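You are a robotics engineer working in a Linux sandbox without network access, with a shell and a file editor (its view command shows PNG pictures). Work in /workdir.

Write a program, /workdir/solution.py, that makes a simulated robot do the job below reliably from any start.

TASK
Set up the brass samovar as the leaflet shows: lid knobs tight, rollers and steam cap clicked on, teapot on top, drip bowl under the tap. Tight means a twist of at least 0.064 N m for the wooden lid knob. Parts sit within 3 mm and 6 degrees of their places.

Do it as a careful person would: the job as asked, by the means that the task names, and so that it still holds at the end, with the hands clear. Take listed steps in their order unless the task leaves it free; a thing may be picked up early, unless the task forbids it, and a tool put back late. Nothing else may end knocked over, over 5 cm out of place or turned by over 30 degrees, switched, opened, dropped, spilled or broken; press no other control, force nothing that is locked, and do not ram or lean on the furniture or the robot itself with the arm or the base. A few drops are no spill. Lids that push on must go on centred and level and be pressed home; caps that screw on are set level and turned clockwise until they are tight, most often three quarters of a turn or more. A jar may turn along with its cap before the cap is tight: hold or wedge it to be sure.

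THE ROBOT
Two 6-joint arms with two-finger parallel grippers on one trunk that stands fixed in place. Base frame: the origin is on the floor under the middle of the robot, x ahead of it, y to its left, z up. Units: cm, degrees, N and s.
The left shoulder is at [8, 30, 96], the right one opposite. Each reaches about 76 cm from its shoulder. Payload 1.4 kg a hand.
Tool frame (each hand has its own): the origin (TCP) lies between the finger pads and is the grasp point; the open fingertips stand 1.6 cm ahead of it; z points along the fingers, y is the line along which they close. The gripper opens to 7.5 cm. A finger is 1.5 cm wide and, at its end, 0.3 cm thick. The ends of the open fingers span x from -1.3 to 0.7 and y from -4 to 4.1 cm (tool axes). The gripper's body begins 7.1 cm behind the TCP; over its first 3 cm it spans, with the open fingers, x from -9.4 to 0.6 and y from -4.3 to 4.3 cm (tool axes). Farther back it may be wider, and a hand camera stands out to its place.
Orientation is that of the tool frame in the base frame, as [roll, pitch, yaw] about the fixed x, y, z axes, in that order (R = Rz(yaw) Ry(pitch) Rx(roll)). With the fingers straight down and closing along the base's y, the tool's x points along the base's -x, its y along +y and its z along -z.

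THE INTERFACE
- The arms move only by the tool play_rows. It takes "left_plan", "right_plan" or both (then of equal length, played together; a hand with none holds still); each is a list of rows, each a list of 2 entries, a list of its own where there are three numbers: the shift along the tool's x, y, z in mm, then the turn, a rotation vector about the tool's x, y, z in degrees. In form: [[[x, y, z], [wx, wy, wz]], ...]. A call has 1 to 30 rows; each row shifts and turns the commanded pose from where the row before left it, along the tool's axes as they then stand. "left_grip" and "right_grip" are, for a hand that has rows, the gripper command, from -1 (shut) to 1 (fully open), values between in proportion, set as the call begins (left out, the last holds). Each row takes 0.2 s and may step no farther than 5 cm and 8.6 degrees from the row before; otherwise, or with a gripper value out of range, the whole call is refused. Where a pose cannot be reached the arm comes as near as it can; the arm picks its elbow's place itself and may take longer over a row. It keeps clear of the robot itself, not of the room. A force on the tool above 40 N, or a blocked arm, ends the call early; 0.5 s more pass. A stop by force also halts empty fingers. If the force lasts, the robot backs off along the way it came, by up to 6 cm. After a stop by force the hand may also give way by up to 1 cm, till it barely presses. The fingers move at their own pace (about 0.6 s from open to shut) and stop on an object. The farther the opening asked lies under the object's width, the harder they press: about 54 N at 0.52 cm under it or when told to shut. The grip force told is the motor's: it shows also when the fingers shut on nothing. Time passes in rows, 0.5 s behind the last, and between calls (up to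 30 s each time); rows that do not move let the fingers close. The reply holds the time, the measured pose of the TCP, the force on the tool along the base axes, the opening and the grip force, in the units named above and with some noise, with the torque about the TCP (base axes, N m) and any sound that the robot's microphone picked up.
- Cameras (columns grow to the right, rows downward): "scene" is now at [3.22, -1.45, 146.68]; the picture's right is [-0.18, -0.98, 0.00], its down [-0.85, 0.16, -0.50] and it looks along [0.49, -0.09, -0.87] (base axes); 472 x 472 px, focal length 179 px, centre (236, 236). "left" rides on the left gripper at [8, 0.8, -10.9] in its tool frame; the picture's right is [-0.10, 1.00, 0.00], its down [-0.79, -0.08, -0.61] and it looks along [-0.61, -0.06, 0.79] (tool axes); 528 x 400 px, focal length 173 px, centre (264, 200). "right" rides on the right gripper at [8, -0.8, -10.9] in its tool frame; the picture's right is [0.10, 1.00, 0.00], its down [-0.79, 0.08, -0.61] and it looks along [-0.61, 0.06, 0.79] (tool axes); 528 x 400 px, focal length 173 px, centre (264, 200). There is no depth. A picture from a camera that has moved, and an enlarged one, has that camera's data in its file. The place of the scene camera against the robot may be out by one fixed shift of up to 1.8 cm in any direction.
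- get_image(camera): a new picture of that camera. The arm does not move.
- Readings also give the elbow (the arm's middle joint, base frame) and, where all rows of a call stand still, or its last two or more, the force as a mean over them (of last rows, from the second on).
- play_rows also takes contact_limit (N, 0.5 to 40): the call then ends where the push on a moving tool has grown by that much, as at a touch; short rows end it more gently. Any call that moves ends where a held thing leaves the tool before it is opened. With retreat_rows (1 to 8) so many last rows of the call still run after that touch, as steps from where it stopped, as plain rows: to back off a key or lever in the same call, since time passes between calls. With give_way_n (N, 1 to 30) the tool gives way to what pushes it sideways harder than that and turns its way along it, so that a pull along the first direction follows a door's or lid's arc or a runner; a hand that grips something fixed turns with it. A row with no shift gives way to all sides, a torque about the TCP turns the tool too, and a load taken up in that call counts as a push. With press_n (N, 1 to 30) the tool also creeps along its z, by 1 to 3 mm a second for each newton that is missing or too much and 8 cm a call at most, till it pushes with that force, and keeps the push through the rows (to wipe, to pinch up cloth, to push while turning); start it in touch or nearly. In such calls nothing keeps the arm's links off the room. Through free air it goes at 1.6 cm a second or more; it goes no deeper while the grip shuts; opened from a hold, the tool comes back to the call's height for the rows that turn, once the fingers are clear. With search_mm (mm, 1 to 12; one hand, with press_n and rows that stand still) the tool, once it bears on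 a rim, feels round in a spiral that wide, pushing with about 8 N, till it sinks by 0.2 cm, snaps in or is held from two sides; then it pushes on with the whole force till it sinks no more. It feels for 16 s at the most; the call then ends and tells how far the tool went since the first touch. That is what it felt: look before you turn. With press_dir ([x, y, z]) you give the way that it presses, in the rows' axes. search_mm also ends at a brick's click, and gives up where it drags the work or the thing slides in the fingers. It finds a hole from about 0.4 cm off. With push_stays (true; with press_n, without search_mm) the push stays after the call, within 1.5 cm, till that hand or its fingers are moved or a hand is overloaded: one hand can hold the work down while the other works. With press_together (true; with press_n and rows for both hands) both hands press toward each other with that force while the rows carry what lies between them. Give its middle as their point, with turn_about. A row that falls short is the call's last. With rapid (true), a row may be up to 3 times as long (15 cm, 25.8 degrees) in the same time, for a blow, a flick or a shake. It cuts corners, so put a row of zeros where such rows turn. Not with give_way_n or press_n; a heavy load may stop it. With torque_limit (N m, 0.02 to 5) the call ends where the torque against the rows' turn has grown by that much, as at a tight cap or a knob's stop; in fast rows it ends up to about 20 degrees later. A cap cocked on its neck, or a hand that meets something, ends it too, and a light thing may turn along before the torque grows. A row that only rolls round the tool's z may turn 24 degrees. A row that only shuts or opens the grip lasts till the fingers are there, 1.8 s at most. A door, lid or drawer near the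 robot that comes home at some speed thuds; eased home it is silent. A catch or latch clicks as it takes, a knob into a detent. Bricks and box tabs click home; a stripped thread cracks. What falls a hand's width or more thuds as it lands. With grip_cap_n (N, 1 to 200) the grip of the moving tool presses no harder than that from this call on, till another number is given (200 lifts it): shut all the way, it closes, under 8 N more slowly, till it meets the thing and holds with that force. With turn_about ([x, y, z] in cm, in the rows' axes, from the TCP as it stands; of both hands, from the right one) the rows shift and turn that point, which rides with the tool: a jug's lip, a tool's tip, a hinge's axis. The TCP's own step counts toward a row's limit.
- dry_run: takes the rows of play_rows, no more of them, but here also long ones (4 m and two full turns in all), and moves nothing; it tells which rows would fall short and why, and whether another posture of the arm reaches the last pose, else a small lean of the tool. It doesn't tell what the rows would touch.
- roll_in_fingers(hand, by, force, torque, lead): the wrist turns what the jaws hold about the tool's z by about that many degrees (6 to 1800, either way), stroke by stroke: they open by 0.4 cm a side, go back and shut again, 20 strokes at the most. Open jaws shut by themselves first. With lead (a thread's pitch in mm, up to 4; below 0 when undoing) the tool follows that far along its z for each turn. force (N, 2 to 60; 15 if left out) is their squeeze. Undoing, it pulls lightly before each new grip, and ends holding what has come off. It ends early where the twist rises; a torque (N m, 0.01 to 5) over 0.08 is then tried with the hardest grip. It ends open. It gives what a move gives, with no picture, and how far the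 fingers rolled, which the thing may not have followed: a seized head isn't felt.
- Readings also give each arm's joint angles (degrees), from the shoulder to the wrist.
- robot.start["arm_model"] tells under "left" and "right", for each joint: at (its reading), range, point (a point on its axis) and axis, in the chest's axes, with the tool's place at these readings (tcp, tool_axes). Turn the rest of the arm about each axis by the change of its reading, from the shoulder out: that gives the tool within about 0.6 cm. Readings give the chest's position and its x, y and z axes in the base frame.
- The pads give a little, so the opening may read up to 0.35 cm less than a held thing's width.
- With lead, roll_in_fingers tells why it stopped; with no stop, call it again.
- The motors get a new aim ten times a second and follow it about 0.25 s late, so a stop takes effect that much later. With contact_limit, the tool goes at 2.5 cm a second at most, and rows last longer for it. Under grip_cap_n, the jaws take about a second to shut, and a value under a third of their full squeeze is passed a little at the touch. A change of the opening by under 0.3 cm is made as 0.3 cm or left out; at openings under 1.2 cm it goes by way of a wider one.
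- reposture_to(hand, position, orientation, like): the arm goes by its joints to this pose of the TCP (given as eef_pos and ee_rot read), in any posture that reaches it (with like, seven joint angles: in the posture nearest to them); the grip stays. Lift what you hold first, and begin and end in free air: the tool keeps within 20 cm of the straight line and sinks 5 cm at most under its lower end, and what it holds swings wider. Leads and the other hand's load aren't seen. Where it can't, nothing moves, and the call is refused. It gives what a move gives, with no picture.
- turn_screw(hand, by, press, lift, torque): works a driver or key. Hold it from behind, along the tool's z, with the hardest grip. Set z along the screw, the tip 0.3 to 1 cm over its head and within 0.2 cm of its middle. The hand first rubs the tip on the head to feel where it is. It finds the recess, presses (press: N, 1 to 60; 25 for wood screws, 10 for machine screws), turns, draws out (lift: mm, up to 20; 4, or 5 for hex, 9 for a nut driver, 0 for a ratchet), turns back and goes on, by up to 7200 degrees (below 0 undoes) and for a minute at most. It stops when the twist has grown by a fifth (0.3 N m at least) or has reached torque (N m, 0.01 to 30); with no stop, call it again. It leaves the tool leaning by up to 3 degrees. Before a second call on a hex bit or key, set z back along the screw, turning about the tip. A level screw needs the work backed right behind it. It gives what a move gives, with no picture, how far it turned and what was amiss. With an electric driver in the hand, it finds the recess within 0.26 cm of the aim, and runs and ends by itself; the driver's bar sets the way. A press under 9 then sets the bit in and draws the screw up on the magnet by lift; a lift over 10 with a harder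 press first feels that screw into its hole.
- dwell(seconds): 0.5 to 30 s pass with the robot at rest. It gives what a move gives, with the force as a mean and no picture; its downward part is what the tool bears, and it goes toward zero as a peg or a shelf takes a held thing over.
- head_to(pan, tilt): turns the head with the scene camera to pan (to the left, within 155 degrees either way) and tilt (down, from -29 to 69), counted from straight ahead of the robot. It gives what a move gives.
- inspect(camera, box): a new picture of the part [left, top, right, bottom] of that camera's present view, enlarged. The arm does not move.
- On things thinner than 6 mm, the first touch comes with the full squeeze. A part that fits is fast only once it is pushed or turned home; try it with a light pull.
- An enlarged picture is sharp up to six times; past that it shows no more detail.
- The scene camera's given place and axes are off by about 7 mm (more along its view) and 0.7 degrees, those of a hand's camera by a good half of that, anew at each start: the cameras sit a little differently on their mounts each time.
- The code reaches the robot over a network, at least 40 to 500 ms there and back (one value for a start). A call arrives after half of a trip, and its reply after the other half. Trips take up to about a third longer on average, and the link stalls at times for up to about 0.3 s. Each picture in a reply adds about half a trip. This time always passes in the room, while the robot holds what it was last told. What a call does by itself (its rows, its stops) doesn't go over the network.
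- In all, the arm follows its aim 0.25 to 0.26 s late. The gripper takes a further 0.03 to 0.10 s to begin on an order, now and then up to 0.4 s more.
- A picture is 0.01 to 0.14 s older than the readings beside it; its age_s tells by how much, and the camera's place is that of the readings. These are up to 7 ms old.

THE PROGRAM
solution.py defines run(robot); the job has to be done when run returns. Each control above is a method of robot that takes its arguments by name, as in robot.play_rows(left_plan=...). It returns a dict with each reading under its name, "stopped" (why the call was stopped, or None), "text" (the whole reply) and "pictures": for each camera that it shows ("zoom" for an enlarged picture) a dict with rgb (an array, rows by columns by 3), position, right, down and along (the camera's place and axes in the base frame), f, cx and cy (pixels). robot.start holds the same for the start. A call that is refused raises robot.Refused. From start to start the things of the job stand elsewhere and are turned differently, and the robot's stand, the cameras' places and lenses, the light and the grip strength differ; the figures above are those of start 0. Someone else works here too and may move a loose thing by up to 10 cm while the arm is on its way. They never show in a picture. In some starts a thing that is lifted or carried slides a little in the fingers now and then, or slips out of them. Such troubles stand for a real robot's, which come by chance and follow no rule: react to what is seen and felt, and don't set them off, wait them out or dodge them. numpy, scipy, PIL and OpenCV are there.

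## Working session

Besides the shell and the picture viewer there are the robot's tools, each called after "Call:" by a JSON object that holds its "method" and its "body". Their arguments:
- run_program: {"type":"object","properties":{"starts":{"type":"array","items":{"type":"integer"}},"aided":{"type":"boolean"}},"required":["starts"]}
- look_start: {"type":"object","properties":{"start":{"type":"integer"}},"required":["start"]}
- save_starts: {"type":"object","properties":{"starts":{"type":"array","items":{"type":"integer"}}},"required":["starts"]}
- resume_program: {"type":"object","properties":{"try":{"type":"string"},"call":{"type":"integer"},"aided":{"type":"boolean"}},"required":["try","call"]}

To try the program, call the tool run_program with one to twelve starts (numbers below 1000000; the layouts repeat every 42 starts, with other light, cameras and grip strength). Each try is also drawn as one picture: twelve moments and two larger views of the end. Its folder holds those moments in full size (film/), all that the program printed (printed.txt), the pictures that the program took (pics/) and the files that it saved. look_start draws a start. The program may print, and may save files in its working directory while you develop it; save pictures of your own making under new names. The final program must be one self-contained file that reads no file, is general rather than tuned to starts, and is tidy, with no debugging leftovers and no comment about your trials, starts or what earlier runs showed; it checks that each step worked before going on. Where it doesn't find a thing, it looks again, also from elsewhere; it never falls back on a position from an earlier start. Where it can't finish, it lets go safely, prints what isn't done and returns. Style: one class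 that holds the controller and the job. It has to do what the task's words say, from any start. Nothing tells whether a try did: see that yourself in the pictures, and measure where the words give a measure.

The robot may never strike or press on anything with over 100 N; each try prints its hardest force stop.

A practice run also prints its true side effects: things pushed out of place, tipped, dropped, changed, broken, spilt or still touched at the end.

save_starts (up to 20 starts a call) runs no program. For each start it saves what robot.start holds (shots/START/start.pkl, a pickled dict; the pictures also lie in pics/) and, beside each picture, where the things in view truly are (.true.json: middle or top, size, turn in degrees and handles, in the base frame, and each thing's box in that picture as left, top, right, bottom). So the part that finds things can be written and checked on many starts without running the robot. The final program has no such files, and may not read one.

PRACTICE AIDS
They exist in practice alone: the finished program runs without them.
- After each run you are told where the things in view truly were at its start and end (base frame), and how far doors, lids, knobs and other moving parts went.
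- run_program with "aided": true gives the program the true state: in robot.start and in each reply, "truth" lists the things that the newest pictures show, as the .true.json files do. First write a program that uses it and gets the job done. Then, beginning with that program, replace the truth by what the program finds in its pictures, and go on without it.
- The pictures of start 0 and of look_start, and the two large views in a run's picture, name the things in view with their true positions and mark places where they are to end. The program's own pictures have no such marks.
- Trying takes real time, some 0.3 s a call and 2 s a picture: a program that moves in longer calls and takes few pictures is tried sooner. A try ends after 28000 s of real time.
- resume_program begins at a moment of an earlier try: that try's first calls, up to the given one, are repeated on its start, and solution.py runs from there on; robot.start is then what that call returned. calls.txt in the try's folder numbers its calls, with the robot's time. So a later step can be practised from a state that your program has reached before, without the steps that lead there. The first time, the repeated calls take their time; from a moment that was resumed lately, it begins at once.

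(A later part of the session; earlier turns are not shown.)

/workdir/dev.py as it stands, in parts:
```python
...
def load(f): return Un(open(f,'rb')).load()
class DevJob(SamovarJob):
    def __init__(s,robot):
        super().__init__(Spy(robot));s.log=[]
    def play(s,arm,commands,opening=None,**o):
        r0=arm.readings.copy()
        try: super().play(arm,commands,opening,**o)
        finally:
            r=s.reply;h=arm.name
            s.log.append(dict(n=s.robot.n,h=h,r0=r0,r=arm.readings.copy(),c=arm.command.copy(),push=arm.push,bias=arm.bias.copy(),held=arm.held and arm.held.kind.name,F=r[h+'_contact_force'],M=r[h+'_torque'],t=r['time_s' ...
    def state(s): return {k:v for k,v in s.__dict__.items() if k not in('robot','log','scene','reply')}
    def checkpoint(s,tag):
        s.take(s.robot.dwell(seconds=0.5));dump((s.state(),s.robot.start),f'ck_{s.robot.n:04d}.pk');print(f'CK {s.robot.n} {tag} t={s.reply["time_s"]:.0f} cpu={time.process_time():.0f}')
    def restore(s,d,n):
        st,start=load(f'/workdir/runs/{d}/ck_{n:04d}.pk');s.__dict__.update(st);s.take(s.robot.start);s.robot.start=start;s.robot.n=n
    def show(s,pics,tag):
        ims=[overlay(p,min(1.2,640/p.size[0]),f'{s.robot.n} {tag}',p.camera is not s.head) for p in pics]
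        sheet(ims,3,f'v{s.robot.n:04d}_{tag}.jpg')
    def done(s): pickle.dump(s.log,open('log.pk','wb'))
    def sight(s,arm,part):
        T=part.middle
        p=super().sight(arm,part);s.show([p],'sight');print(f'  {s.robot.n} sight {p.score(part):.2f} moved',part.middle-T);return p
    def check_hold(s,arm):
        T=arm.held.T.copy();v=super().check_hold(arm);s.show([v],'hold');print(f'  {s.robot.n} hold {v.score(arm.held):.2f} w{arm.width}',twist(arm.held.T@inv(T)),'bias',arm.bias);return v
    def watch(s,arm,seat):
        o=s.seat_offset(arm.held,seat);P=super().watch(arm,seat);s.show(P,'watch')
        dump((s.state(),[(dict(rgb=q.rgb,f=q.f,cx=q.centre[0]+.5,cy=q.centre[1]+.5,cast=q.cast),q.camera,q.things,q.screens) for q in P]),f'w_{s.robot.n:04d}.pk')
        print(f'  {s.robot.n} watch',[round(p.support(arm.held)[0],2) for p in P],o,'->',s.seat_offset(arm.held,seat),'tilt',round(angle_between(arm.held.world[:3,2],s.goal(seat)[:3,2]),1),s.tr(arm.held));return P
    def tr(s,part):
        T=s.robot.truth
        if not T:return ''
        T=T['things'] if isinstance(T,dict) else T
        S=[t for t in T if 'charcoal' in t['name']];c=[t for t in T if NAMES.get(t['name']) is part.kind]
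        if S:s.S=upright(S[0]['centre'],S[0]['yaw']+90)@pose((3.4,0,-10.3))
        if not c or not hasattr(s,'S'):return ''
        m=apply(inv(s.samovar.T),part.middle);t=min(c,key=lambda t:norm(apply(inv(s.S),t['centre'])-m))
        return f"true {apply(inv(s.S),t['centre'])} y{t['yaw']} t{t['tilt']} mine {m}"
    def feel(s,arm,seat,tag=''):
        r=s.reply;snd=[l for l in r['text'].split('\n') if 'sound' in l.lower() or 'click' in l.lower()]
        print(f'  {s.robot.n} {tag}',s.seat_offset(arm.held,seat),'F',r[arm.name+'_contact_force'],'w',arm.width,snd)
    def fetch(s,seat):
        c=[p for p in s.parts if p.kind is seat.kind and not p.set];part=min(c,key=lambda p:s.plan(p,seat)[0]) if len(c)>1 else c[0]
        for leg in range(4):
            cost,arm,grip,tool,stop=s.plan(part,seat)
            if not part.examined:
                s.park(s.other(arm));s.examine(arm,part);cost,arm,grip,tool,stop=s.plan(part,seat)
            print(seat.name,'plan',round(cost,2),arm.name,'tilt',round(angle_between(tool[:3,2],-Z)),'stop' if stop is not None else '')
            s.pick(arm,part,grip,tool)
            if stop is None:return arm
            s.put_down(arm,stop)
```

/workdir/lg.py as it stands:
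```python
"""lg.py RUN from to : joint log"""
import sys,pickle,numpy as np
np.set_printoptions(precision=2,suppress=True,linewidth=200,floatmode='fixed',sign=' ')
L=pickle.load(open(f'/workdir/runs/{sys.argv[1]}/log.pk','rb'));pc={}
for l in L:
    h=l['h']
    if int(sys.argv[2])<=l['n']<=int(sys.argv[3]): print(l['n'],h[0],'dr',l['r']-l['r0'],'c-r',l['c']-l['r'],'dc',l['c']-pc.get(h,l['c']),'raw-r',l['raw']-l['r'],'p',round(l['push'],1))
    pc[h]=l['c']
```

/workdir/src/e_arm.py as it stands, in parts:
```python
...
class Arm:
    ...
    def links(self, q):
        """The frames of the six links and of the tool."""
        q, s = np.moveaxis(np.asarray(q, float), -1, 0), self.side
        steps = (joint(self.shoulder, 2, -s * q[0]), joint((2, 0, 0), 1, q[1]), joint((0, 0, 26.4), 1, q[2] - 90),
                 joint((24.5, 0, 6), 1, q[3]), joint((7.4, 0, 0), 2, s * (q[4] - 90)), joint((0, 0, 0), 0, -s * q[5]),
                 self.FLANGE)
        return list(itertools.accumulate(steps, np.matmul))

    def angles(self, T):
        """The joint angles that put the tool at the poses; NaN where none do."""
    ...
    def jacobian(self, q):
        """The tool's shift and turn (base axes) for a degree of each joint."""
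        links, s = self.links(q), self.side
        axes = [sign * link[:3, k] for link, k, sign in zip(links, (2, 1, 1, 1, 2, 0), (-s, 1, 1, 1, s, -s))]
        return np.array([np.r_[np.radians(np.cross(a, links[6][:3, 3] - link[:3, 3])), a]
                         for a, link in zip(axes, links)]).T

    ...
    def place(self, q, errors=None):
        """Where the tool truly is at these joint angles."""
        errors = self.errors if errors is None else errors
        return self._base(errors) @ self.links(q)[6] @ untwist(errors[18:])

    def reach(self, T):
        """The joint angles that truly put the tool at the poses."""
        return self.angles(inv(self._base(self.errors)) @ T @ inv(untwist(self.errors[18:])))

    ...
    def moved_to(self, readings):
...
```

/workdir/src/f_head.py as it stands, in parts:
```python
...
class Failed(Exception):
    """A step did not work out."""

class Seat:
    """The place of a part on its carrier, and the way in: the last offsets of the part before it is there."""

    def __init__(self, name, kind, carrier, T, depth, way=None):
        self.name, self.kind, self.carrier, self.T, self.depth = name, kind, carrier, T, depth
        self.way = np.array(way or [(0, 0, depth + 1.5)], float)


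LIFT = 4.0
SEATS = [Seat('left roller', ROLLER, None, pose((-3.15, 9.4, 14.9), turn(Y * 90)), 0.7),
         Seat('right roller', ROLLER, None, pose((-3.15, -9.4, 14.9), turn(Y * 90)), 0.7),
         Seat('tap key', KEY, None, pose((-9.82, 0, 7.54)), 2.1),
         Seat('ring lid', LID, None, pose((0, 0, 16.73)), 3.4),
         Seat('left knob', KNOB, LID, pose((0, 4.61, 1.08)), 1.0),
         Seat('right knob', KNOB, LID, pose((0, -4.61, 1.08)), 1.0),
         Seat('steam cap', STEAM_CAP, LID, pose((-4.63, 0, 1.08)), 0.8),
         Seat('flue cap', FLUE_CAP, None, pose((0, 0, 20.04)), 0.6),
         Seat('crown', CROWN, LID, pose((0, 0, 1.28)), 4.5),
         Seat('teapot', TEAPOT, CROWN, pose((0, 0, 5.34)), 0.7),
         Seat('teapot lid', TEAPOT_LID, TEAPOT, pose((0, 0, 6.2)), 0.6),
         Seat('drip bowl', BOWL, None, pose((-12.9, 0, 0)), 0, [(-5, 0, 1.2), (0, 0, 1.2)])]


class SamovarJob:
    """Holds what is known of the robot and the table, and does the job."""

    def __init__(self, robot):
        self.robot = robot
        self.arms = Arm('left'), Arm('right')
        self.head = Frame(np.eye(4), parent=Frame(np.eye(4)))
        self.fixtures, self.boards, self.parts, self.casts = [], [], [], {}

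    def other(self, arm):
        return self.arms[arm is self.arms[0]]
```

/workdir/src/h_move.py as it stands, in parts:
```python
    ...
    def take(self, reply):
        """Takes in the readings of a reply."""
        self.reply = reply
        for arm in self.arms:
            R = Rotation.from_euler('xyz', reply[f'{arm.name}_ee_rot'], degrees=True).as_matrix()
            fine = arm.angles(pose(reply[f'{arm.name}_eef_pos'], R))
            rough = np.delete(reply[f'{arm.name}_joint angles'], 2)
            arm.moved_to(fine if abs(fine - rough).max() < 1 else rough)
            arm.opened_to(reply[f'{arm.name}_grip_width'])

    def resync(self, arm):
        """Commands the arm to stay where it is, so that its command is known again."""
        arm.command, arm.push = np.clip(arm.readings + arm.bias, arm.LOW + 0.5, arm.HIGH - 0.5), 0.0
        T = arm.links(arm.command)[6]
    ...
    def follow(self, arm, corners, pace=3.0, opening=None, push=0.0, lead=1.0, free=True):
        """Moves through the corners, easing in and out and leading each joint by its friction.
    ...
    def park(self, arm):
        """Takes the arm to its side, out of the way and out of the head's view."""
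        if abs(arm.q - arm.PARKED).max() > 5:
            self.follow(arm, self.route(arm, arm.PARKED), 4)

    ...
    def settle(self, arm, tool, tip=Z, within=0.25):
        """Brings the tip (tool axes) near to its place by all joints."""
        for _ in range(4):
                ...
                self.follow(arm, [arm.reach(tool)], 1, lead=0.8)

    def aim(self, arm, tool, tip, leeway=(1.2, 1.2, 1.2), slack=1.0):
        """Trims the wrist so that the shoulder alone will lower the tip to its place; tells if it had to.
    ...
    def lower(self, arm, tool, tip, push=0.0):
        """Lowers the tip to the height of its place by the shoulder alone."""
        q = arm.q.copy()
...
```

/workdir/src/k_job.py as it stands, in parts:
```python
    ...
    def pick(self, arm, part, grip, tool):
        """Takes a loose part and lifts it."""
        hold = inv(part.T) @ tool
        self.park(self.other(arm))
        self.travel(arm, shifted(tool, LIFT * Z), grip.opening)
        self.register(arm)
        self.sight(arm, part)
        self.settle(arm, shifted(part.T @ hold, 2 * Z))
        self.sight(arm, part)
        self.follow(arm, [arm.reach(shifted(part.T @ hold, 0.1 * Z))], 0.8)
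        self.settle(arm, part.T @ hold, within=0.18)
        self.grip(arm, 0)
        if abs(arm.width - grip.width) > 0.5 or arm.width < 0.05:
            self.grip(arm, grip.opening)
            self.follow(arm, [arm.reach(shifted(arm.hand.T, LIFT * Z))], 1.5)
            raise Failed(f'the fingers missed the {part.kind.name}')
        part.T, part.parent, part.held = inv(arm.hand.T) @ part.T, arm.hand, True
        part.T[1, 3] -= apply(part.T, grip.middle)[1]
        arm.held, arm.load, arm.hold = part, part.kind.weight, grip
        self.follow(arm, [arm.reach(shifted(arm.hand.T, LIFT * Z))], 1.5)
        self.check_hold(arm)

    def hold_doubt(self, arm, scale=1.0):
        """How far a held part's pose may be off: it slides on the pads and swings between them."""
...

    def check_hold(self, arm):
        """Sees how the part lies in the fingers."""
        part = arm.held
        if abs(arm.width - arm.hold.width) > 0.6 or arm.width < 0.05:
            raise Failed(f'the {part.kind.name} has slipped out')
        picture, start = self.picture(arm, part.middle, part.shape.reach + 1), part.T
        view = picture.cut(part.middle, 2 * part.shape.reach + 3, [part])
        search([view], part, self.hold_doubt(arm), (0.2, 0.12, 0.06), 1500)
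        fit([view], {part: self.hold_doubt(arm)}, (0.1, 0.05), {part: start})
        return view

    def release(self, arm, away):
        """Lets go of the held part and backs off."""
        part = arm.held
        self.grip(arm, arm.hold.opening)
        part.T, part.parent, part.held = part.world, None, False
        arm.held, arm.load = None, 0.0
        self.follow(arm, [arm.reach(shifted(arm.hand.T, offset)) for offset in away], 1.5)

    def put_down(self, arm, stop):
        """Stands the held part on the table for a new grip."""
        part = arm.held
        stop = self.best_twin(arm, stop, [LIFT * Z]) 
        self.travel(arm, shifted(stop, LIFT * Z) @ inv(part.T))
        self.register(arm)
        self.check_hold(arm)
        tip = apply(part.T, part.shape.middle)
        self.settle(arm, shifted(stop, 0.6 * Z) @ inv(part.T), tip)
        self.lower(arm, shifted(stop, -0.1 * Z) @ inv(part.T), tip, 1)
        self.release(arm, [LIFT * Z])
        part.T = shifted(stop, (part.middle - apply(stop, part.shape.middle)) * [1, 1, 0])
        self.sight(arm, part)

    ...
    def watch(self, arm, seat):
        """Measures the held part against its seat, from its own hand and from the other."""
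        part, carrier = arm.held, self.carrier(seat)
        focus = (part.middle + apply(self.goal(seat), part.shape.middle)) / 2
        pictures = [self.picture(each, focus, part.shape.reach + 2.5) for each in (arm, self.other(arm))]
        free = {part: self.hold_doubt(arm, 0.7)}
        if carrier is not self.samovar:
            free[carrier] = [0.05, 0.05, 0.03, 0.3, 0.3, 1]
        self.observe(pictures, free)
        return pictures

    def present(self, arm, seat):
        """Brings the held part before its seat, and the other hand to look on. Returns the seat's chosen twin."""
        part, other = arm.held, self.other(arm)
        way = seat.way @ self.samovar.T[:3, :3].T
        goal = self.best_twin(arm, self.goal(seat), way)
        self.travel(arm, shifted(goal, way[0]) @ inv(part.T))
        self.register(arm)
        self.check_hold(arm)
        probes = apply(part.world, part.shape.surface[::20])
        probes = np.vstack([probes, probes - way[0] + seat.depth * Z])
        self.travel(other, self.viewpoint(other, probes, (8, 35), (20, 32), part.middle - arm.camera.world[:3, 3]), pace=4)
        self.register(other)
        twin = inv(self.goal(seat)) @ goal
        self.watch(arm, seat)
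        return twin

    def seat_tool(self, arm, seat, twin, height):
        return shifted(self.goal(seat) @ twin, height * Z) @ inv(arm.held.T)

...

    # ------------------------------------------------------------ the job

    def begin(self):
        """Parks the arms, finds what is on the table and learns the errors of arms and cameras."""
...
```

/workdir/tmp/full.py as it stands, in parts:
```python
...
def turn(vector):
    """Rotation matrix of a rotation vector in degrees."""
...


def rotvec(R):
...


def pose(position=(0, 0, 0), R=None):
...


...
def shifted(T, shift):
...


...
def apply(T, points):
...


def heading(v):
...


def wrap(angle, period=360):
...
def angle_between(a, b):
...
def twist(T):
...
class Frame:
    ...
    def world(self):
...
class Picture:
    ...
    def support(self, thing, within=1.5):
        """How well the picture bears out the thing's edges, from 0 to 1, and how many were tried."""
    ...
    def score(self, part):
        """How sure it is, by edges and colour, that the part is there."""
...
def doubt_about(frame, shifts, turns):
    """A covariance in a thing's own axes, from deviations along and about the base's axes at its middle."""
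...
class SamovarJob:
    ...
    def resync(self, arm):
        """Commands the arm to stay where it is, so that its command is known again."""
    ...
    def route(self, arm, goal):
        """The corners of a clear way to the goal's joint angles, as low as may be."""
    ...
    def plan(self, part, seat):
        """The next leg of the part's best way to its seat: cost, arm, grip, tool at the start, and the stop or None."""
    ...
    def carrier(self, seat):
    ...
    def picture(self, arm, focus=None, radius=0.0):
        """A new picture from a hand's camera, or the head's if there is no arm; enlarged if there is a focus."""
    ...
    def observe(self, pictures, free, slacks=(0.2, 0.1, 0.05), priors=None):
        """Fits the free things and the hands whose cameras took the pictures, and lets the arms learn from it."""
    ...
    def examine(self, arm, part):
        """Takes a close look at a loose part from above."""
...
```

```bash
cd /workdir && python3 lg.py 014_start0 70 110 | cut -c1-200
```

```text
70 l dr [-0.04 -1.77  4.02 -3.27  0.28 -1.75] c-r [ 0.04 -1.33  0.12 -0.03  0.56 -0.42] dc [ 0.00  0.00  0.00  0.00  0.00  0.00] raw-r [ 0.04  0.01  0.01 -0.05  0.00 -0.01] p 0.0
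71 l dr [ 0.12 -0.22 -0.30  0.41  0.08 -0.21] c-r [ 0.13 -1.33 -0.51  0.47  0.52 -0.22] dc [ 0.21 -0.23 -0.94  0.91  0.04 -0.01] raw-r [ 0.02  0.03 -0.08  0.05  0.02  0.00] p 0.0
72 l dr [-0.20 -0.25  0.31 -0.41  0.11  0.17] c-r [-0.00 -1.22  0.12  0.03  0.40  0.19] dc [-0.33 -0.14  0.93 -0.85  0.00  0.58] raw-r [ 0.03 -0.02  0.11 -0.04  0.00  0.03] p 0.0
73 l dr [ 0.22 -0.03 -0.54  0.81  0.07 -0.22] c-r [ 0.12 -1.19 -0.32  0.15  0.34 -0.17] dc [ 0.34 -0.00 -0.98  0.93  0.00 -0.58] raw-r [ 0.01  0.01  0.06 -0.05 -0.07 -0.05] p 0.0
76 l dr [-0.08 -0.08  0.84 -1.07 -0.11  0.05] c-r [ 0.08 -0.24 -0.90  0.19  0.11 -0.07] dc [-0.12  0.87  0.26 -1.03 -0.34  0.15] raw-r [-0.01 -0.01  0.02  0.02  0.04 -0.00] p 0.0
77 l dr [ 0.00 -0.01 -0.03 -0.01 -0.09  0.00] c-r [-0.00 -0.31 -0.03 -0.58 -0.42 -0.02] dc [-0.08 -0.08  0.84 -0.78 -0.61  0.05] raw-r [-0.01 -0.00  0.05 -0.07  0.03 -0.00] p 0.0
78 l dr [ 0.01  0.01  0.23 -0.02 -0.05 -0.03] c-r [-0.01 -0.33 -0.29  0.02 -0.45  0.01] dc [ 0.00 -0.01 -0.03  0.58 -0.08  0.00] raw-r [-0.02 -0.01  0.02 -0.05  0.08  0.02] p 0.0
79 l dr [ 0.00 -0.01 -0.01 -0.50  0.16  0.04] c-r [-0.00 -0.31 -0.05 -0.22 -0.16 -0.05] dc [ 0.01  0.01  0.23 -0.75  0.45 -0.03] raw-r [-0.02 -0.00  0.13 -0.15  0.02 -0.02] p 0.0
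80 l dr [ 0.01 -0.06 -0.03  0.17 -0.04  0.04] c-r [-0.01 -0.26 -0.03 -0.17 -0.54 -0.06] dc [ 0.00 -0.01 -0.01  0.23 -0.42  0.04] raw-r [-0.04  0.06 -0.15  0.08 -0.04 -0.06] p 0.0
84 l dr [ 0.02  1.28  0.02  0.14 -0.00 -0.09] c-r [-0.02  0.84  0.16  0.36  0.12  0.01] dc [ 0.02  2.44  0.10  0.74  0.66 -0.02] raw-r [ 0.04 -0.08  0.15 -0.13  0.06  0.03] p 1
88 l dr [-0.04 -0.36  0.83 -0.60 -0.01  0.03] c-r [ 0.04  1.22 -0.16  2.10  0.37 -0.24] dc [ 0.02  0.05  0.44  1.17  0.23 -0.22] raw-r [-0.02  0.05 -0.21  0.14 -0.03  0.01] p 3
89 l dr [-0.01  0.15 -0.16  0.14  0.04  0.02] c-r [ 0.01  1.89  1.56  2.88  0.68 -0.42] dc [-0.04  0.82  1.56  0.92  0.35 -0.17] raw-r [-0.01 -0.09  0.25 -0.20 -0.06 -0.01] p 6
90 l dr [-0.03 -0.18  0.48 -0.26  0.07 -0.03] c-r [ 0.03  3.39  1.65  4.77  1.00 -0.56] dc [-0.01  1.33  0.57  1.63  0.39 -0.17] raw-r [ 0.02  0.08 -0.04  0.05 -0.03  0.02] p 9
91 l dr [ 0.04 -0.18  0.66 -0.47  0.02  0.04] c-r [-0.04  4.58  2.20  6.48  1.39 -0.82] dc [-0.03  1.00  1.21  1.23  0.41 -0.22] raw-r [-0.02  0.07 -0.09  0.03  0.05 -0.01] p 12
92 l dr [-0.01 -0.01  0.14  0.01  0.04  0.02] c-r [ 0.01  5.58  3.45  7.50  1.73 -0.99] dc [ 0.04  0.99  1.39  1.03  0.37 -0.16] raw-r [-0.01 -0.02  0.07  0.02  0.01 -0.03] p 15
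93 l dr [-0.03 -0.13  0.41 -0.15  0.03  0.00] c-r [ 0.03  6.86  3.90  9.10  2.08 -1.16] dc [-0.01  1.16  0.86  1.46  0.39 -0.17] raw-r [ 0.02  0.01 -0.04 -0.03 -0.02  0.06] p 18
94 l dr [-0.04 -0.57  0.32 -1.08 -0.13  0.22] c-r [ 0.04  0.25 -0.38  1.08  0.13 -0.24] dc [-0.03 -7.18 -3.96 -9.10 -2.08  1.14] raw-r [-0.04 -0.02  0.04  0.05  0.01 -0.05] p 0
97 l dr [ 0.00 -0.08  0.19 -0.11  0.00  0.00] c-r [ 0.04  0.33 -0.57  1.19  0.13 -0.24] dc [ 0.00  0.00  0.00  0.00  0.00  0.00] raw-r [-0.04  0.06 -0.25  0.16  0.01 -0.05] p 0
98 l dr [  0.01   0.44 -10.75   9.49  -0.01  -0.02] c-r [-0.01  1.63 -2.05  1.56  0.01 -0.00] dc [ -0.04   1.74 -12.23   9.85  -0.13   0.22] raw-r [-0.05  0.02 -0.09  0.07  0.02 -0.04] p 0.0
```

```bash
cd /workdir
python3 - <<'E'
p='src/h_move.py';s=open(p).read()
s=s.replace('''        self.reply = reply
        for arm in self.arms:
            R = Rotation.from_euler('xyz', reply[f'{arm.name}_ee_rot'], degrees=True).as_matrix()
            fine = arm.angles(pose(reply[f'{arm.name}_eef_pos'], R))
            rough = np.delete(reply[f'{arm.name}_joint angles'], 2)
            arm.moved_to(fine if abs(fine - rough).max() < 1 else rough)
''','''        self.reply = reply
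        self.heard += str(reply.get('heard', ''))
        for arm in self.arms:
            # The joints' readings are rounded; those of the tool refine them.
            q = np.delete(reply[f'{arm.name}_joint angles'], 2)
            T, weights = arm.links(q)[6], np.array([2, 2, 2, 0.8, 0.8, 0.8])
            R = Rotation.from_euler('xyz', reply[f'{arm.name}_ee_rot'], degrees=True).as_matrix()
            error = weights * np.r_[reply[f'{arm.name}_eef_pos'] - T[:3, 3], rotvec(R @ T[:3, :3].T)]
            J = arm.jacobian(q) * weights[:, None]
            arm.moved_to(q + np.linalg.solve(J.T @ J + np.eye(6), J.T @ error))
''')
open(p,'w').write(s)

p='src/f_head.py';s=open(p).read()
i=s.index('class Seat:');j=s.index('class SamovarJob')
s=s[:i]+'''class Seat:
    """The place of a part on its carrier.

    rims are the heights over that place at which the part enters something. The way is the offsets that
    it passes on coming there.
    """

    def __init__(self, name, kind, carrier, T, rims, fixing=None, way=None):
        self.name, self.kind, self.carrier, self.T, self.rims, self.fixing = name, kind, carrier, T, rims, fixing
        self.way = np.array(way or [(0, 0, rims[0] + 1.5)], float)


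LIFT, HOVER = 4.0, 0.6
SEATS = [Seat('left roller', ROLLER, None, pose((-3.15, 9.4, 14.95), turn(Y * 90)), [1.0], 'click'),
         Seat('right roller', ROLLER, None, pose((-3.15, -9.4, 14.95), turn(Y * 90)), [1.0], 'click'),
         Seat('tap key', KEY, None, pose((-9.82, 0, 7.54)), [2.1]),
         Seat('ring lid', LID, None, pose((0, 0, 16.73)), [3.4, 0.5]),
         Seat('left knob', KNOB, LID, pose((0, 4.61, 1.08)), [1.0], 'screw'),
         Seat('right knob', KNOB, LID, pose((0, -4.61, 1.08)), [1.0], 'screw'),
         Seat('steam cap', STEAM_CAP, LID, pose((-4.63, 0, 1.08)), [0.8], 'click'),
         Seat('flue cap', FLUE_CAP, None, pose((0, 0, 20.04)), [0.6]),
         Seat('crown', CROWN, LID, pose((0, 0, 1.28)), [4.5, 1.2]),
         Seat('teapot', TEAPOT, CROWN, pose((0, 0, 5.34)), [0.7]),
         Seat('teapot lid', TEAPOT_LID, TEAPOT, pose((0, 0, 6.2)), [0.6]),
         Seat('drip bowl', BOWL, None, pose((-12.9, 0, 0)), [0.0], way=[(-5, 0, 1.2), (0, 0, 1.2)])]


'''+s[j:]
s=s.replace("self.fixtures, self.boards, self.parts, self.casts = [], [], [], {}","self.fixtures, self.boards, self.parts, self.casts, self.heard = [], [], [], {}, ''")
open(p,'w').write(s)

p='src/k_job.py';s=open(p).read()
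s=s.replace("arm.held, arm.load, arm.hold = part, part.kind.weight, grip","arm.held, arm.load, arm.hold, arm.grasp = part, part.kind.weight, grip, part.T")
s=s.replace("""        picture, start = self.picture(arm, part.middle, part.shape.reach + 1), part.T
""","""        picture = self.picture(arm, part.middle, part.shape.reach + 1)
""").replace("fit([view], {part: self.hold_doubt(arm)}, (0.1, 0.05), {part: start})","fit([view], {part: self.hold_doubt(arm)}, (0.1, 0.05), {part: arm.grasp})")
s=s.replace('''        self.grip(arm, arm.hold.opening)
        part.T, part.parent, part.held = part.world, None, False
        arm.held, arm.load = None, 0.0
''','''        arm.load = 0.0
        self.follow(arm, [arm.q], 1.5, free=False)
        part.T, part.parent, part.held, arm.held = part.world, None, False, None
        self.grip(arm, arm.hold.opening)
''')
s=s.replace("[LIFT * Z]) \n","[LIFT * Z])\n")
s=s.replace("        self.observe(pictures, free)\n        return pictures","        self.observe(pictures, free)\n        arm.grasp = part.T\n        return pictures")
s=s.replace("probes = np.vstack([probes, probes - way[0] + seat.depth * Z])","probes = np.vstack([probes, probes - way[0] + seat.rims[-1] / 2 * Z])").replace("(8, 35), (20, 32)","(8, 42), (20, 32)")
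s=s.replace("""        twin = inv(self.goal(seat)) @ goal
        self.watch(arm, seat)
        return twin
""","""        arm.twin = inv(self.goal(seat)) @ goal
        self.watch(arm, seat)
""").replace(" Returns the seat's chosen twin.","")
i=s.index("    def seat_tool(");j=s.index("    # ------------------------------------------------------------ the job")
s=s[:i]+'''    def seat_tool(self, arm, seat, height):
        """The tool's pose that holds the part so high over its seat, and the part's lead in the tool's axes."""
        part = arm.held
        return shifted(self.goal(seat) @ arm.twin, height * Z) @ inv(part.T), apply(part.T, part.kind.lead)

    def seat_offset(self, part, seat):
        """How far the part's lead is from its place."""
        return apply(part.world, part.kind.lead) - apply(self.goal(seat), part.kind.lead)

    def enter(self, arm, seat, rim, stray):
        """Aims the held part, off by the stray, and lowers it past a rim; tells whether it went in."""
        kind = seat.kind
        leeway = (10, 2, 0.4) if kind.reversible else (1.2, 1.2, 1.2 if kind.period else 10)
        self.settle(arm, *self.seat_tool(arm, seat, rim + HOVER))
        for _ in range(3):
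            self.watch(arm, seat)
            tool, tip = self.seat_tool(arm, seat, rim)
            if not self.aim(arm, shifted(tool, stray), tip, leeway):
                break
        height = max(rim - 1, 0)
        self.lower(arm, *self.seat_tool(arm, seat, height), 1.5)
        return self.seat_offset(arm.held, seat)[2] < height + 0.25

    def insert(self, arm, seat):
        """Brings the held part down to its seat; where it lands on a rim, it is lifted and aimed again."""
        for offset in seat.way[1:] @ self.samovar.T[:3, :3].T:
            self.follow(arm, [arm.reach(shifted(self.seat_tool(arm, seat, 0)[0], offset))], 1)
        for rim in seat.rims:
            strays = (0.03 * k * turn(Z * 137 * k)[0] for k in range(8))
            if not any(self.enter(arm, seat, rim, stray) for stray in strays):
                raise Failed(f'the {seat.name} does not go in')
        for push in (2, 4, 6):
            if push == 2 or self.seat_offset(arm.held, seat)[2] > 0.15:
                self.follow(arm, [arm.reach(self.seat_tool(arm, seat, 0)[0])], 0.7, push=push, lead=0.5, free=False)
        self.follow(arm, [arm.q], 1.5, push=0.5, free=False)
        self.watch(arm, seat)

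    def click(self, arm, seat):
        """Presses the held part ever harder until it is heard to catch."""
        self.heard = ''
        for push in np.arange(4, 23, 2):
            self.follow(arm, [arm.q], 1.5, push=push, free=False)
            if 'click' in self.heard:
                return
        raise Failed(f'the {seat.name} does not click')

    def misfit(self, part, seat):
        """How far a part is off its seat, in cm and in degrees."""
        goal, kind = self.goal(seat), part.kind
        tilt = angle_between(part.world[:3, 2], goal[:3, 2])
        yaw = wrap(heading((inv(goal) @ part.world)[:3, 0]), kind.period) if kind.period else 0
        shift = norm(part.middle - apply(goal, part.shape.middle))
        return shift, np.hypot(min(tilt, 180 - tilt) if kind.reversible else tilt, yaw)

    def verify(self, part, seat):
        """Looks at a part that has been let go on its seat, and takes it as set if it sits right."""
        pictures = [self.picture(arm, part.middle, part.shape.reach + 2.5) for arm in self.arms]
        doubt = doubt_about(part, [0.15] * 3, [3] * 3)
        self.observe(pictures, {part: doubt})
        return pictures

    def fetch(self, seat):
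        """Brings a part for the seat into a hand that can set it, and returns that arm."""
        loose = [part for part in self.parts if part.kind is seat.kind and not part.set]
        if not loose:
            raise Failed(f'no {seat.kind.name} is in sight')
        (cost, arm, grip, tool, stop), part = min(((self.plan(part, seat), part) for part in loose), key=lambda p: p[0][0])
        if not part.examined:
            self.park(self.other(arm))
            self.examine(arm, part)
        for _ in range(4):
            cost, arm, grip, tool, stop = self.plan(part, seat)
            if not np.isfinite(cost):
                break
            self.pick(arm, part, grip, tool)
            if stop is None:
                return arm
            self.put_down(arm, stop)
        raise Failed(f'no grip brings the {seat.name} to its place')

    def set_part(self, seat):
        arm = self.fetch(seat)
        part = arm.held
        self.present(arm, seat)
        self.insert(arm, seat)
        if seat.fixing == 'click':
            self.click(arm, seat)
        self.release(arm, self.way_out(seat))
        self.verify(part, seat)
        part.T, part.parent, part.set = inv(self.carrier(seat).world) @ part.T, self.carrier(seat), seat

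    def way_out(self, seat):
        return [LIFT * Z] if len(seat.way) == 1 else [2.5 * Z - X, 2.5 * Z - 6 * X]

'''+s[j:]
open(p,'w').write(s)

p='dev.py';s=open(p).read()
i=s.index("    def feel(")
s=s[:i]+'''    def feel(s,arm,seat,tag=''):
        r=s.reply;print(f'  {s.robot.n} {tag}',s.seat_offset(arm.held,seat),'F',r[arm.name+'_contact_force'],'w',arm.width,s.heard)
    def take(s,r):
        if r.get('heard'):print(f'  {s.robot.n} HEARD',r['heard'],[round(float(np.max(a.push)),1) for a in s.arms])
        super().take(r)
    def pick(s,arm,part,grip,tool):
        print(f'  {s.robot.n} pick',part.kind.name,arm.name,'tilt',round(angle_between(tool[:3,2],-Z)),'grip',part.kind.grips.index(grip)-0 if 0 else grip.width);super().pick(arm,part,grip,tool)
    def enter(s,arm,seat,rim,stray):
        ok=super().enter(arm,seat,rim,stray);s.feel(arm,seat,f'enter {rim} {ok}');return ok
    def verify(s,part,seat):
        P=super().verify(part,seat);s.show(P,'verify');print(f'  {s.robot.n} verify',[round(p.support(part)[0],2) for p in P],s.seat_offset(part,seat),np.round(s.misfit(part,seat),2),s.tr(part));return P
'''
s=s.replace("""        p=super().sight(arm,part);s.show([p],'sight');print(f'  {s.robot.n} sight {p.score(part):.2f} moved',part.middle-T);return p""",
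"""        p=super().sight(arm,part);s.show([p],'sight');print(f'  {s.robot.n} sight {p.score(part):.2f} moved',part.middle-T) if s.loud or norm(part.middle-T)>.25 else 0;return p""")
s=s.replace("print(f'  {s.robot.n} hold {v.score(arm.held):.2f} w{arm.width}',twist(arm.held.T@inv(T)),'bias',arm.bias)","print(f'  {s.robot.n} hold {v.score(arm.held):.2f} w{arm.width}',apply(arm.held.T,arm.held.shape.middle)-apply(T,arm.held.shape.middle),rotvec(arm.held.T@inv(T)).round(1))")
s=s.replace("class DevJob(SamovarJob):\n","class DevJob(SamovarJob):\n    loud=False\n")
s=s.replace(",o,'->',s.seat_offset(arm.held,seat),'tilt',round(angle_between(arm.held.world[:3,2],s.goal(seat)[:3,2]),1),s.tr(arm.held))",",s.seat_offset(arm.held,seat),'d',round(norm(s.seat_offset(arm.held,seat)-o),2),'rot',round(s.misfit(arm.held,seat)[1],1),s.tr(arm.held))")
s=s.replace('''return f"true {apply(inv(s.S),t['centre'])} y{t['yaw']} t{t['tilt']} mine {m}"''','''return f"true {apply(inv(s.S),t['centre'])} y{t['yaw']:.0f} t{t['tilt']} err {(m-apply(inv(s.S),t['centre'])).round(1)}"''')
open(p,'w').write(s)
E
cat > solution.py <<'E'
import sys;sys.path.insert(0,'/workdir')
from dev import *
def run(robot):
    J=DevJob(robot)
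    try:
        J.begin();J.checkpoint('begin')
        for seat in SEATS[:4]:
            J.set_part(seat);J.checkpoint(seat.name)
    except Exception: traceback.print_exc(file=sys.stdout)
    J.done()
E
python3 -c "import dv"
```

```text
(no output)
```

Call:
{"method": "run_program", "body": {"starts": [0], "aided": true}}

```text
start 0: the program ran to its end; ended at 222 s after 144 calls; force stops 0; side effects: samovar grip1 is still touched; picture: runs/015_start0/film.png
truly, at the start (base frame, cm): brass charcoal samovar middle [53.0, -8.0, 84.3], turned -90.0 degrees; brass ring lid middle [50.0, 13.3, 76.2], turned 20.0 degrees; brass tap key middle [62.8, 25.3, 77.0], turned -145.0 degrees; flue cap middle [53.9, -28.4, 76.2], turned 178.0 degrees; brass crown middle [42.7, -30.0, 78.0], turned 178.0 degrees; little blue teapot middle [46.1, -52.2, 77.5], turned -25.0 degrees; little teapot lid middle [37.2, -19.4, 75.9], turned -63.0 degrees; brass drip bowl middle [53.6, -36.2, 76.5], turned 178.0 degrees; wooden lid knob middle [54.7, 30.2, 76.2], turned 116.0 degrees; wooden handle roller middle [43.7, 24.7, 75.8], turned 90.0 degrees; wooden lid knob middle [35.8, 32.0, 75.2], turned -167.0 degrees; wooden handle roller middle [53.5, 24.7, 75.8], turned 90.0 degrees; small steam cap middle [50.0, -23.1, 75.7], turned 178.0 degrees; striped cutting board middle [48.5, 19.5, 75.3], turned 0.0 degrees; dark green enamel board middle [47.9, -34.8, 74.5], turned 178.0 degrees
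truly, at the end (base frame, cm): brass charcoal samovar middle [53.0, -8.0, 84.3], turned -90.0 degrees; brass ring lid middle [50.0, 13.3, 76.2], turned 20.0 degrees; brass tap key middle [62.8, 25.3, 77.0], turned -145.0 degrees; flue cap middle [53.9, -28.4, 76.2], turned 178.0 degrees; brass crown middle [42.7, -30.0, 78.0], turned 178.0 degrees; little blue teapot middle [46.1, -52.2, 77.5], turned -25.0 degrees; little teapot lid middle [37.2, -19.4, 75.9], turned -63.0 degrees; brass drip bowl middle [53.6, -36.2, 76.5], turned 178.0 degrees; wooden lid knob middle [54.7, 30.2, 76.2], turned 116.0 degrees; wooden handle roller middle [56.4, 1.4, 89.0], turned 90.0 degrees; wooden lid knob middle [35.8, 32.0, 75.2], turned -167.0 degrees; wooden handle roller middle [53.5, 24.7, 75.8], turned 90.0 degrees; striped cutting board middle [48.5, 19.5, 75.3], turned 0.0 degrees; samovar leaflet middle [76.4, 20.0, 87.3], turned -90.0 degrees; dark green enamel board middle [47.9, -34.8, 74.5], turned 178.0 degrees
7] y90 t29 err [ 0. -0.  0.]
  85 enter 1.0 False [-0.1   0.07  0.85] F [-4.9, 1.8, 1.3] w 1.57 
  89 watch [0.65, 0.64] [-0.02 -0.1   1.43] d 0.07 rot 0.3 true [-0.1  9.3 16.4] y90 t30 err [ 0.1  0.  -0. ]
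  96 watch [0.65, 0.62] [0.06 0.   1.54] d 0.04 rot 0.1 true [ 0.   9.4 16.5] y90 t30 err [ 0.1  0.  -0. ]
  97 enter 1.0 False [-0.13  0.08  0.45] F [-1.5, -0.1, 0.0] w 1.57 
  100 watch [0.61, 0.61] [ 0.09 -0.09  1.62] d 0.12 rot 0.2 true [ 0.   9.3 16.6] y90 t30 err [ 0.1  0.  -0. ]
  101 enter 1.0 False [-0.16 -0.08  0.77] F [-3.5, 2.2, 1.7] w 1.57 
  105 watch [0.65, 0.64] [-0.04  0.02  1.46] d 0.03 rot 0.7 true [-0.1  9.4 16.4] y90 t30 err [0.1 0.  0. ]
  106 enter 1.0 False [-0.22  0.03  0.84] F [-3.5, 1.0, 2.5] w 1.57 
  109 watch [0.62, 0.63] [-0.05  0.05  1.51] d 0.09 rot 0.3 true [-0.1  9.5 16.5] y90 t30 err [ 0. -0. -0.]
  116 watch [0.66, 0.63] [0.15 0.01 1.57] d 0.03 rot 0.3 true [ 0.1  9.4 16.5] y90 t30 err [0.1 0.  0. ]
  122 watch [0.65, 0.62] [0.18 0.02 1.59] d 0.03 rot 0.4 true [ 0.2  9.4 16.5] y90 t30 err [-0.  0.  0.]
  123 enter 1.0 False [-0.15  0.02  0.49] F [-0.1, -0.4, 0.1] w 1.57 
  126 watch [0.63, 0.63] [0.02 0.06 1.78] d 0.05 rot 0.2 true [ 0.   9.5 16.7] y90 t30 err [ 0. -0.  0.]
  130 watch [0.6, 0.63] [-0.03 -0.15  1.47] d 0.04 rot 0.3 true [-0.1  9.2 16.4] y90 t31 err [0.1 0.  0. ]
  131 enter 1.0 True [-0.2  -0.1   0.08] F [-5.4, 2.8, 0.1] w 1.57 
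  135 watch [0.54, 0.53] [-0.12  0.03  0.04] d 0.04 rot 0.5 true [-0.2  9.4 15. ] y90 t30 err [ 0.1  0.  -0. ]
  138 HEARD snap [8.0, 0.0]
Traceback (most recent call last):
  File "solution.py", line 8, in run
    J.set_part(seat);J.checkpoint(seat.name)
    ~~~~~~~~~~^^^^^^
  File "/workdir/tmp/full.py", line 1591, in set_part
    self.click(arm, seat)
    ~~~~~~~~~~^^^^^^^^^^^
  File "/workdir/tmp/full.py", line 1546, in click
    self.follow(arm, [arm.q], 1.5, push=push, free=False)
    ~~~~~~~~~~~^^^^^^^^^^^^^^^^^^^^^^^^^^^^^^^^^^^^^^^^^^
  File "/workdir/tmp/full.py", line 1082, in follow
    self.play(arm, commands + commands[-1:], opening)
    ~~~~~~~~~^^^^^^^^^^^^^^^^^^^^^^^^^^^^^^^^^^^^^^^^
  File "/workdir/dev.py", line 32, in play
    try: super().play(arm,commands,opening,**o)
         ~~~~~~~~~~~~^^^^^^^^^^^^^^^^^^^^^^^^^^
  File "/workdir/tmp/full.py", line 1062, in play
    raise Failed(f'the {arm.name} arm was stopped: {reason}')
dv.Failed: the left arm was stopped: stopped in row 5 (left hand): the arm was blocked; the commanded pose is now the measured one
```

```bash
cd /workdir && head -24 runs/015_start0/printed.txt | cut -c1-170; python3 lg.py 015_start0 56 131 | cut -c1-110
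```

```text
CK 29 begin t=57 cpu=16
  33 pick handle roller left tilt 24 grip 1.7
  44 hold 0.38 w1.57 [-0.18 -0.03  0.31] [ 0.1 -0.6 -0. ]
  47 hold 0.46 w1.57 [-0.08  0.01  0.14] [-0.1 -0.4 -0.2]
  52 watch [0.57, 0.61] [-0.11  0.12  2.42] d 0.29 rot 1.0 true [-0.1  9.5 17.4] y91 t29 err [-0.  0. -0.]
  55 watch [0.57, 0.62] [-0.11 -0.16  1.75] d 0.24 rot 0.1 true [-0.1  9.2 16.7] y89 t30 err [-0.  0. -0.]
  61 watch [0.58, 0.61] [0.19 0.07 2.  ] d 0.16 rot 1.0 true [ 0.2  9.5 16.9] y90 t29 err [-0.  -0.   0.1]
  66 watch [0.6, 0.62] [ 0.11 -0.03  2.12] d 0.03 rot 0.8 true [ 0.1  9.4 17.1] y89 t29 err [ 0. -0. -0.]
  67 enter 1.0 False [-0.13  0.08  0.37] F [0.5, 0.3, 4.9] w 1.57 
  73 watch [0.64, 0.6] [ 0.03 -0.18  1.19] d 0.09 rot 0.7 true [ 0.   9.2 16.1] y89 t30 err [0. 0. 0.]
  77 watch [0.65, 0.64] [-0.02 -0.1   1.51] d 0.08 rot 0.6 true [-0.1  9.3 16.5] y90 t30 err [ 0.1  0.  -0. ]
  84 watch [0.63, 0.64] [ 0.04 -0.03  1.79] d 0.02 rot 0.3 true [ 0.   9.4 16.7] y90 t29 err [ 0. -0.  0.]
  85 enter 1.0 False [-0.1   0.07  0.85] F [-4.9, 1.8, 1.3] w 1.57 
  89 watch [0.65, 0.64] [-0.02 -0.1   1.43] d 0.07 rot 0.3 true [-0.1  9.3 16.4] y90 t30 err [ 0.1  0.  -0. ]
  96 watch [0.65, 0.62] [0.06 0.   1.54] d 0.04 rot 0.1 true [ 0.   9.4 16.5] y90 t30 err [ 0.1  0.  -0. ]
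  97 enter 1.0 False [-0.13  0.08  0.45] F [-1.5, -0.1, 0.0] w 1.57 
  100 watch [0.61, 0.61] [ 0.09 -0.09  1.62] d 0.12 rot 0.2 true [ 0.   9.3 16.6] y90 t30 err [ 0.1  0.  -0. ]
  101 enter 1.0 False [-0.16 -0.08  0.77] F [-3.5, 2.2, 1.7] w 1.57 
  105 watch [0.65, 0.64] [-0.04  0.02  1.46] d 0.03 rot 0.7 true [-0.1  9.4 16.4] y90 t30 err [0.1 0.  0. ]
  106 enter 1.0 False [-0.22  0.03  0.84] F [-3.5, 1.0, 2.5] w 1.57 
  109 watch [0.62, 0.63] [-0.05  0.05  1.51] d 0.09 rot 0.3 true [-0.1  9.5 16.5] y90 t30 err [ 0. -0. -0.]
  116 watch [0.66, 0.63] [0.15 0.01 1.57] d 0.03 rot 0.3 true [ 0.1  9.4 16.5] y90 t30 err [0.1 0.  0. ]
  122 watch [0.65, 0.62] [0.18 0.02 1.59] d 0.03 rot 0.4 true [ 0.2  9.4 16.5] y90 t30 err [-0.  0.  0.]
  123 enter 1.0 False [-0.15  0.02  0.49] F [-0.1, -0.4, 0.1] w 1.57 
56 l dr [ 0.11  0.08 -0.50  0.10  0.41 -0.00] c-r [-0.03 -0.04  0.17 -0.55  0.38  0.03] dc [ 0.16 -0.94 -0.20 
57 l dr [ 0.07 -0.05  0.03  0.11  0.51 -0.12] c-r [ 0.01  0.09 -0.36  0.24  0.30 -0.48] dc [ 0.11  0.08 -0.50 
58 l dr [ 0.06  0.03 -0.36  0.18  0.38  0.01] c-r [ 0.02  0.01  0.03 -0.15  0.22  0.01] dc [ 0.07 -0.05  0.03 
59 l dr [-0.04 -0.05 -0.08  0.19 -0.08 -0.11] c-r [ 0.12  0.09 -0.25  0.22  0.02 -0.49] dc [ 0.06  0.03 -0.36 
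62 l dr [-0.07  0.06 -0.21  0.21 -0.38  0.01] c-r [ 0.15 -0.02 -0.12 -0.19 -0.44  0.01] dc [-0.04 -0.05 -0.08 
63 l dr [ 0.02 -0.01 -0.00  0.00  0.06  0.01] c-r [ 0.06  0.05 -0.32  0.02 -0.82  0.01] dc [-0.07  0.06 -0.21 
64 l dr [ 0.09 -0.02 -0.01  0.01 -0.00 -0.00] c-r [-0.01  0.06 -0.32  0.02 -0.84  0.02] dc [ 0.02 -0.01 -0.00 
67 l dr [-0.01  1.88 -0.24  0.53 -0.03  0.00] c-r [ 0.09  1.68  0.28  0.30  0.41 -0.15] dc [ 0.09  3.49  0.37 
68 l dr [-0.29 -0.55  0.45 -0.64 -0.66 -0.00] c-r [-0.06 -1.46  0.44 -0.69 -0.75  0.02] dc [-0.45 -3.69  0.61 
69 l dr [ 0.09 -0.25  0.01 -0.32 -0.32 -0.01] c-r [-0.01 -1.52  0.50 -0.44 -0.50  0.03] dc [ 0.14 -0.31  0.07 
70 l dr [-0.10 -0.03 -0.00  0.31  0.02  0.01] c-r [-0.04 -1.66  0.50 -0.32 -0.14  0.01] dc [-0.14 -0.17  0.00 
71 l dr [ 0.23 -0.12  0.00 -0.28  0.00  0.02] c-r [ 0.06 -1.70  0.50 -0.44 -0.12 -0.00] dc [ 0.34 -0.16  0.00 
74 l dr [ 0.03  0.01 -0.40  0.80  0.30  0.15] c-r [ 0.05 -0.72  0.13 -0.12  0.37  0.50] dc [ 0.02  0.99 -0.77 
75 l dr [-0.06 -0.01 -0.49  0.40  0.09 -0.08] c-r [ 0.14 -0.71  0.23 -0.41  0.47  0.10] dc [ 0.03  0.01 -0.40 
78 l dr [-0.00 -0.01 -0.32  0.19 -0.01 -0.01] c-r [ 0.08 -0.71  0.05 -0.20  0.43  0.03] dc [-0.06 -0.01 -0.49 
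79 l dr [ 0.01  0.00 -0.10  0.10  0.00  0.00] c-r [ 0.07 -0.71 -0.16 -0.11  0.50  0.02] dc [-0.00 -0.01 -0.32 
80 l dr [-0.02 -0.01 -0.00  0.00 -0.00 -0.01] c-r [ 0.09 -0.70 -0.26 -0.01  0.61  0.03] dc [ 0.01  0.00 -0.10 
81 l dr [ 0.01 -0.01 -0.19  0.00  0.00 -0.02] c-r [ 0.07 -0.71 -0.07 -0.02  0.65  0.04] dc [-0.02 -0.01 -0.00 
82 l dr [ 0.04 -0.08  0.01  0.32  0.41  0.04] c-r [ 0.04 -0.63 -0.28  0.26  0.36 -0.02] dc [ 0.01 -0.01 -0.19 
85 l dr [-0.05  1.12 -0.38  0.59 -0.08 -0.03] c-r [ 0.13  1.33  0.49  0.19  0.42 -0.12] dc [ 0.04  3.09  0.38 
86 l dr [-0.16 -1.52  2.48 -2.50 -0.50  0.12] c-r [-0.08 -1.78  0.59 -0.81 -0.51  0.44] dc [-0.37 -4.64  2.59 
87 l dr [ 0.07 -0.13 -0.04 -0.12 -0.01  0.01] c-r [ 0.01 -1.77  0.75 -0.79 -0.09  0.43] dc [ 0.16 -0.12  0.12 
90 l dr [ 0.04  0.04 -0.15  0.23  0.18 -0.03] c-r [ 0.04 -0.87 -0.02 -0.33  0.50  0.05] dc [ 0.07  0.95 -0.92 
91 l dr [-0.00  0.01 -0.01 -0.00  0.23  0.01] c-r [ 0.08 -0.83 -0.17 -0.10  0.48  0.01] dc [ 0.04  0.04 -0.15 
92 l dr [ 0.01 -0.02 -0.02 -0.01 -0.03  0.01] c-r [ 0.07 -0.80 -0.16 -0.09  0.60  0.01] dc [-0.00  0.01 -0.01 
93 l dr [ 0.00  0.02 -0.07  0.01  0.02 -0.02] c-r [ 0.08 -0.84 -0.10 -0.11  0.70  0.04] dc [ 0.01 -0.02 -0.02 
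94 l dr [-0.02 -0.05 -0.02  0.01  0.13  0.01] c-r [ 0.10 -0.77 -0.15 -0.11  0.67  0.01] dc [ 0.00  0.02 -0.07 
97 l dr [-0.00  1.23 -0.31  0.56 -0.02 -0.03] c-r [ 0.08  0.85  0.51  0.16  0.37 -0.12] dc [-0.02  2.85  0.35 
98 l dr [-0.18 -1.37  0.51 -0.88 -0.50  0.15] c-r [-0.02 -1.82  1.25 -1.18 -0.35  0.47] dc [-0.28 -4.05  1.25 
101 l dr [ 0.10  0.70  0.21  0.21  0.01 -0.03] c-r [-0.02  1.37  0.48  0.29  0.41 -0.13] dc [ 0.09  3.90 -0.56
102 l dr [-0.11 -0.59  0.62 -0.69  0.10  0.21] c-r [-0.13 -2.00  0.71 -0.63 -0.14  0.33] dc [-0.22 -3.95  0.85
103 l dr [-0.00 -0.26 -0.43  0.59 -0.02 -0.07] c-r [-0.12 -1.86  0.22 -0.36 -0.45  0.09] dc [ 0.01 -0.12 -0.92
106 l dr [ 0.07  0.44  0.32  0.00  0.02 -0.03] c-r [ 0.01  1.36  0.47  0.30  0.40 -0.13] dc [ 0.20  3.65  0.57
107 l dr [ 0.05 -1.21  1.29 -1.50  0.16  0.21] c-r [ 0.03 -1.62  0.69 -0.85  0.26  0.20] dc [ 0.07 -4.19  1.50
110 l dr [-0.05  0.07  0.08 -0.21  0.02 -0.03] c-r [ 0.12 -1.07  0.25 -1.06  0.51  0.05] dc [ 0.05  0.63 -0.35
111 l dr [-0.02 -0.00  0.01 -0.07  0.01  0.03] c-r [ 0.10 -0.99  0.32 -1.18  0.43 -0.01] dc [-0.05  0.07  0.08
112 l dr [ 0.01 -0.04  0.02 -0.43 -0.10 -0.00] c-r [ 0.07 -0.95  0.32 -0.87  0.05  0.02] dc [-0.02 -0.00  0.01
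113 l dr [ 0.08 -0.01  0.00  0.01  0.21 -0.03] c-r [-0.00 -0.99  0.33 -0.47  0.29  0.05] dc [ 0.01 -0.04  0.02
114 l dr [-0.03  0.00 -0.00 -0.00 -0.02 -0.01] c-r [ 0.11 -1.00  0.33 -0.46  0.66  0.03] dc [ 0.08 -0.01  0.00
117 l dr [ 0.05 -0.02 -0.01  0.01  0.02  0.02] c-r [ 0.02 -0.98  0.34 -0.47  0.37  0.00] dc [-0.03  0.00 -0.00
118 l dr [ 0.03 -0.01 -0.00  0.01 -0.00  0.01] c-r [ 0.05 -0.98  0.34 -0.47  0.64  0.01] dc [ 0.05 -0.02 -0.01
119 l dr [-0.02 -0.04  0.07 -0.02  0.19  0.00] c-r [ 0.10 -0.96  0.27 -0.44  0.61  0.02] dc [ 0.03 -0.01 -0.00
120 l dr [-0.01 -0.00  0.00  0.00 -0.00 -0.00] c-r [ 0.09 -1.00  0.33 -0.46  0.64  0.02] dc [-0.02 -0.04  0.07
123 l dr [ 0.09  0.86  0.42  0.09 -0.12 -0.02] c-r [-0.01  1.10  0.29  0.30  0.52 -0.14] dc [-0.01  2.95  0.38
124 l dr [-0.08 -1.08 -0.68  0.63  0.02  0.03] c-r [-0.07 -1.42  0.16 -0.40 -0.06  0.33] dc [-0.13 -3.59 -0.80
127 l dr [-0.03 -0.01  0.36 -0.85 -0.50  0.26] c-r [ 0.11 -0.90  0.08 -0.50 -0.54  0.32] dc [ 0.15  0.50  0.29
128 l dr [ 0.05 -0.01  0.74 -0.54 -0.20  0.03] c-r [ 0.03 -0.90 -0.30 -0.05 -0.52 -0.01] dc [-0.03 -0.01  0.36
131 l dr [ 0.11  0.98  0.87 -0.72  0.32 -0.01] c-r [-0.04  0.94 -0.05  0.99  0.10 -0.15] dc [ 0.05  2.82  1.12
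```

```bash
cd /workdir && cat > solution.py <<'E'
import sys;sys.path.insert(0,'/workdir')
from dev import *
def run(robot):
    J=DevJob(robot)
    try:
        J.restore('015_start0',29);arm=J.arms[0]
        J.follow(arm,J.route(arm,np.array([24,42,65,28,85,30.])),4)
        arm.bias[:]=0;J.resync(arm)
        def go(tag,cs):
            r=arm.readings.copy();J.play(arm,cs);print(tag,'dr',arm.readings-r,'c-r',arm.command-arm.readings,J.reply['chest position'])
        for k in range(4):go('zero',[arm.command]*4)
        c=arm.command.copy();e=np.eye(6)
        for j,a in ((5,1.5),(4,1),(3,1.2),(1,2)):
            for k in range(6):
                t=c+e[j]*a*(-1)**k;go(f'J{j+1}',list(np.linspace(arm.command,t,5)[1:])+[t])
            go('back',[c]*3)
        r=arm.readings.copy();T=arm.links(arm.command)[6]
        J.take(J.robot.reposture_to(hand=arm.name,position=T[:3,3].tolist(),like=np.insert(arm.command,2,0).tolist(),orientation=Rotation.from_matrix(T[:3,:3]).as_euler('xyz',degrees=True).tolist()));print('repost',arm.readings-r,arm.command-arm.readings)
    except Exception: traceback.print_exc(file=sys.stdout)
    J.done()
E
```

```text
(no output)
```

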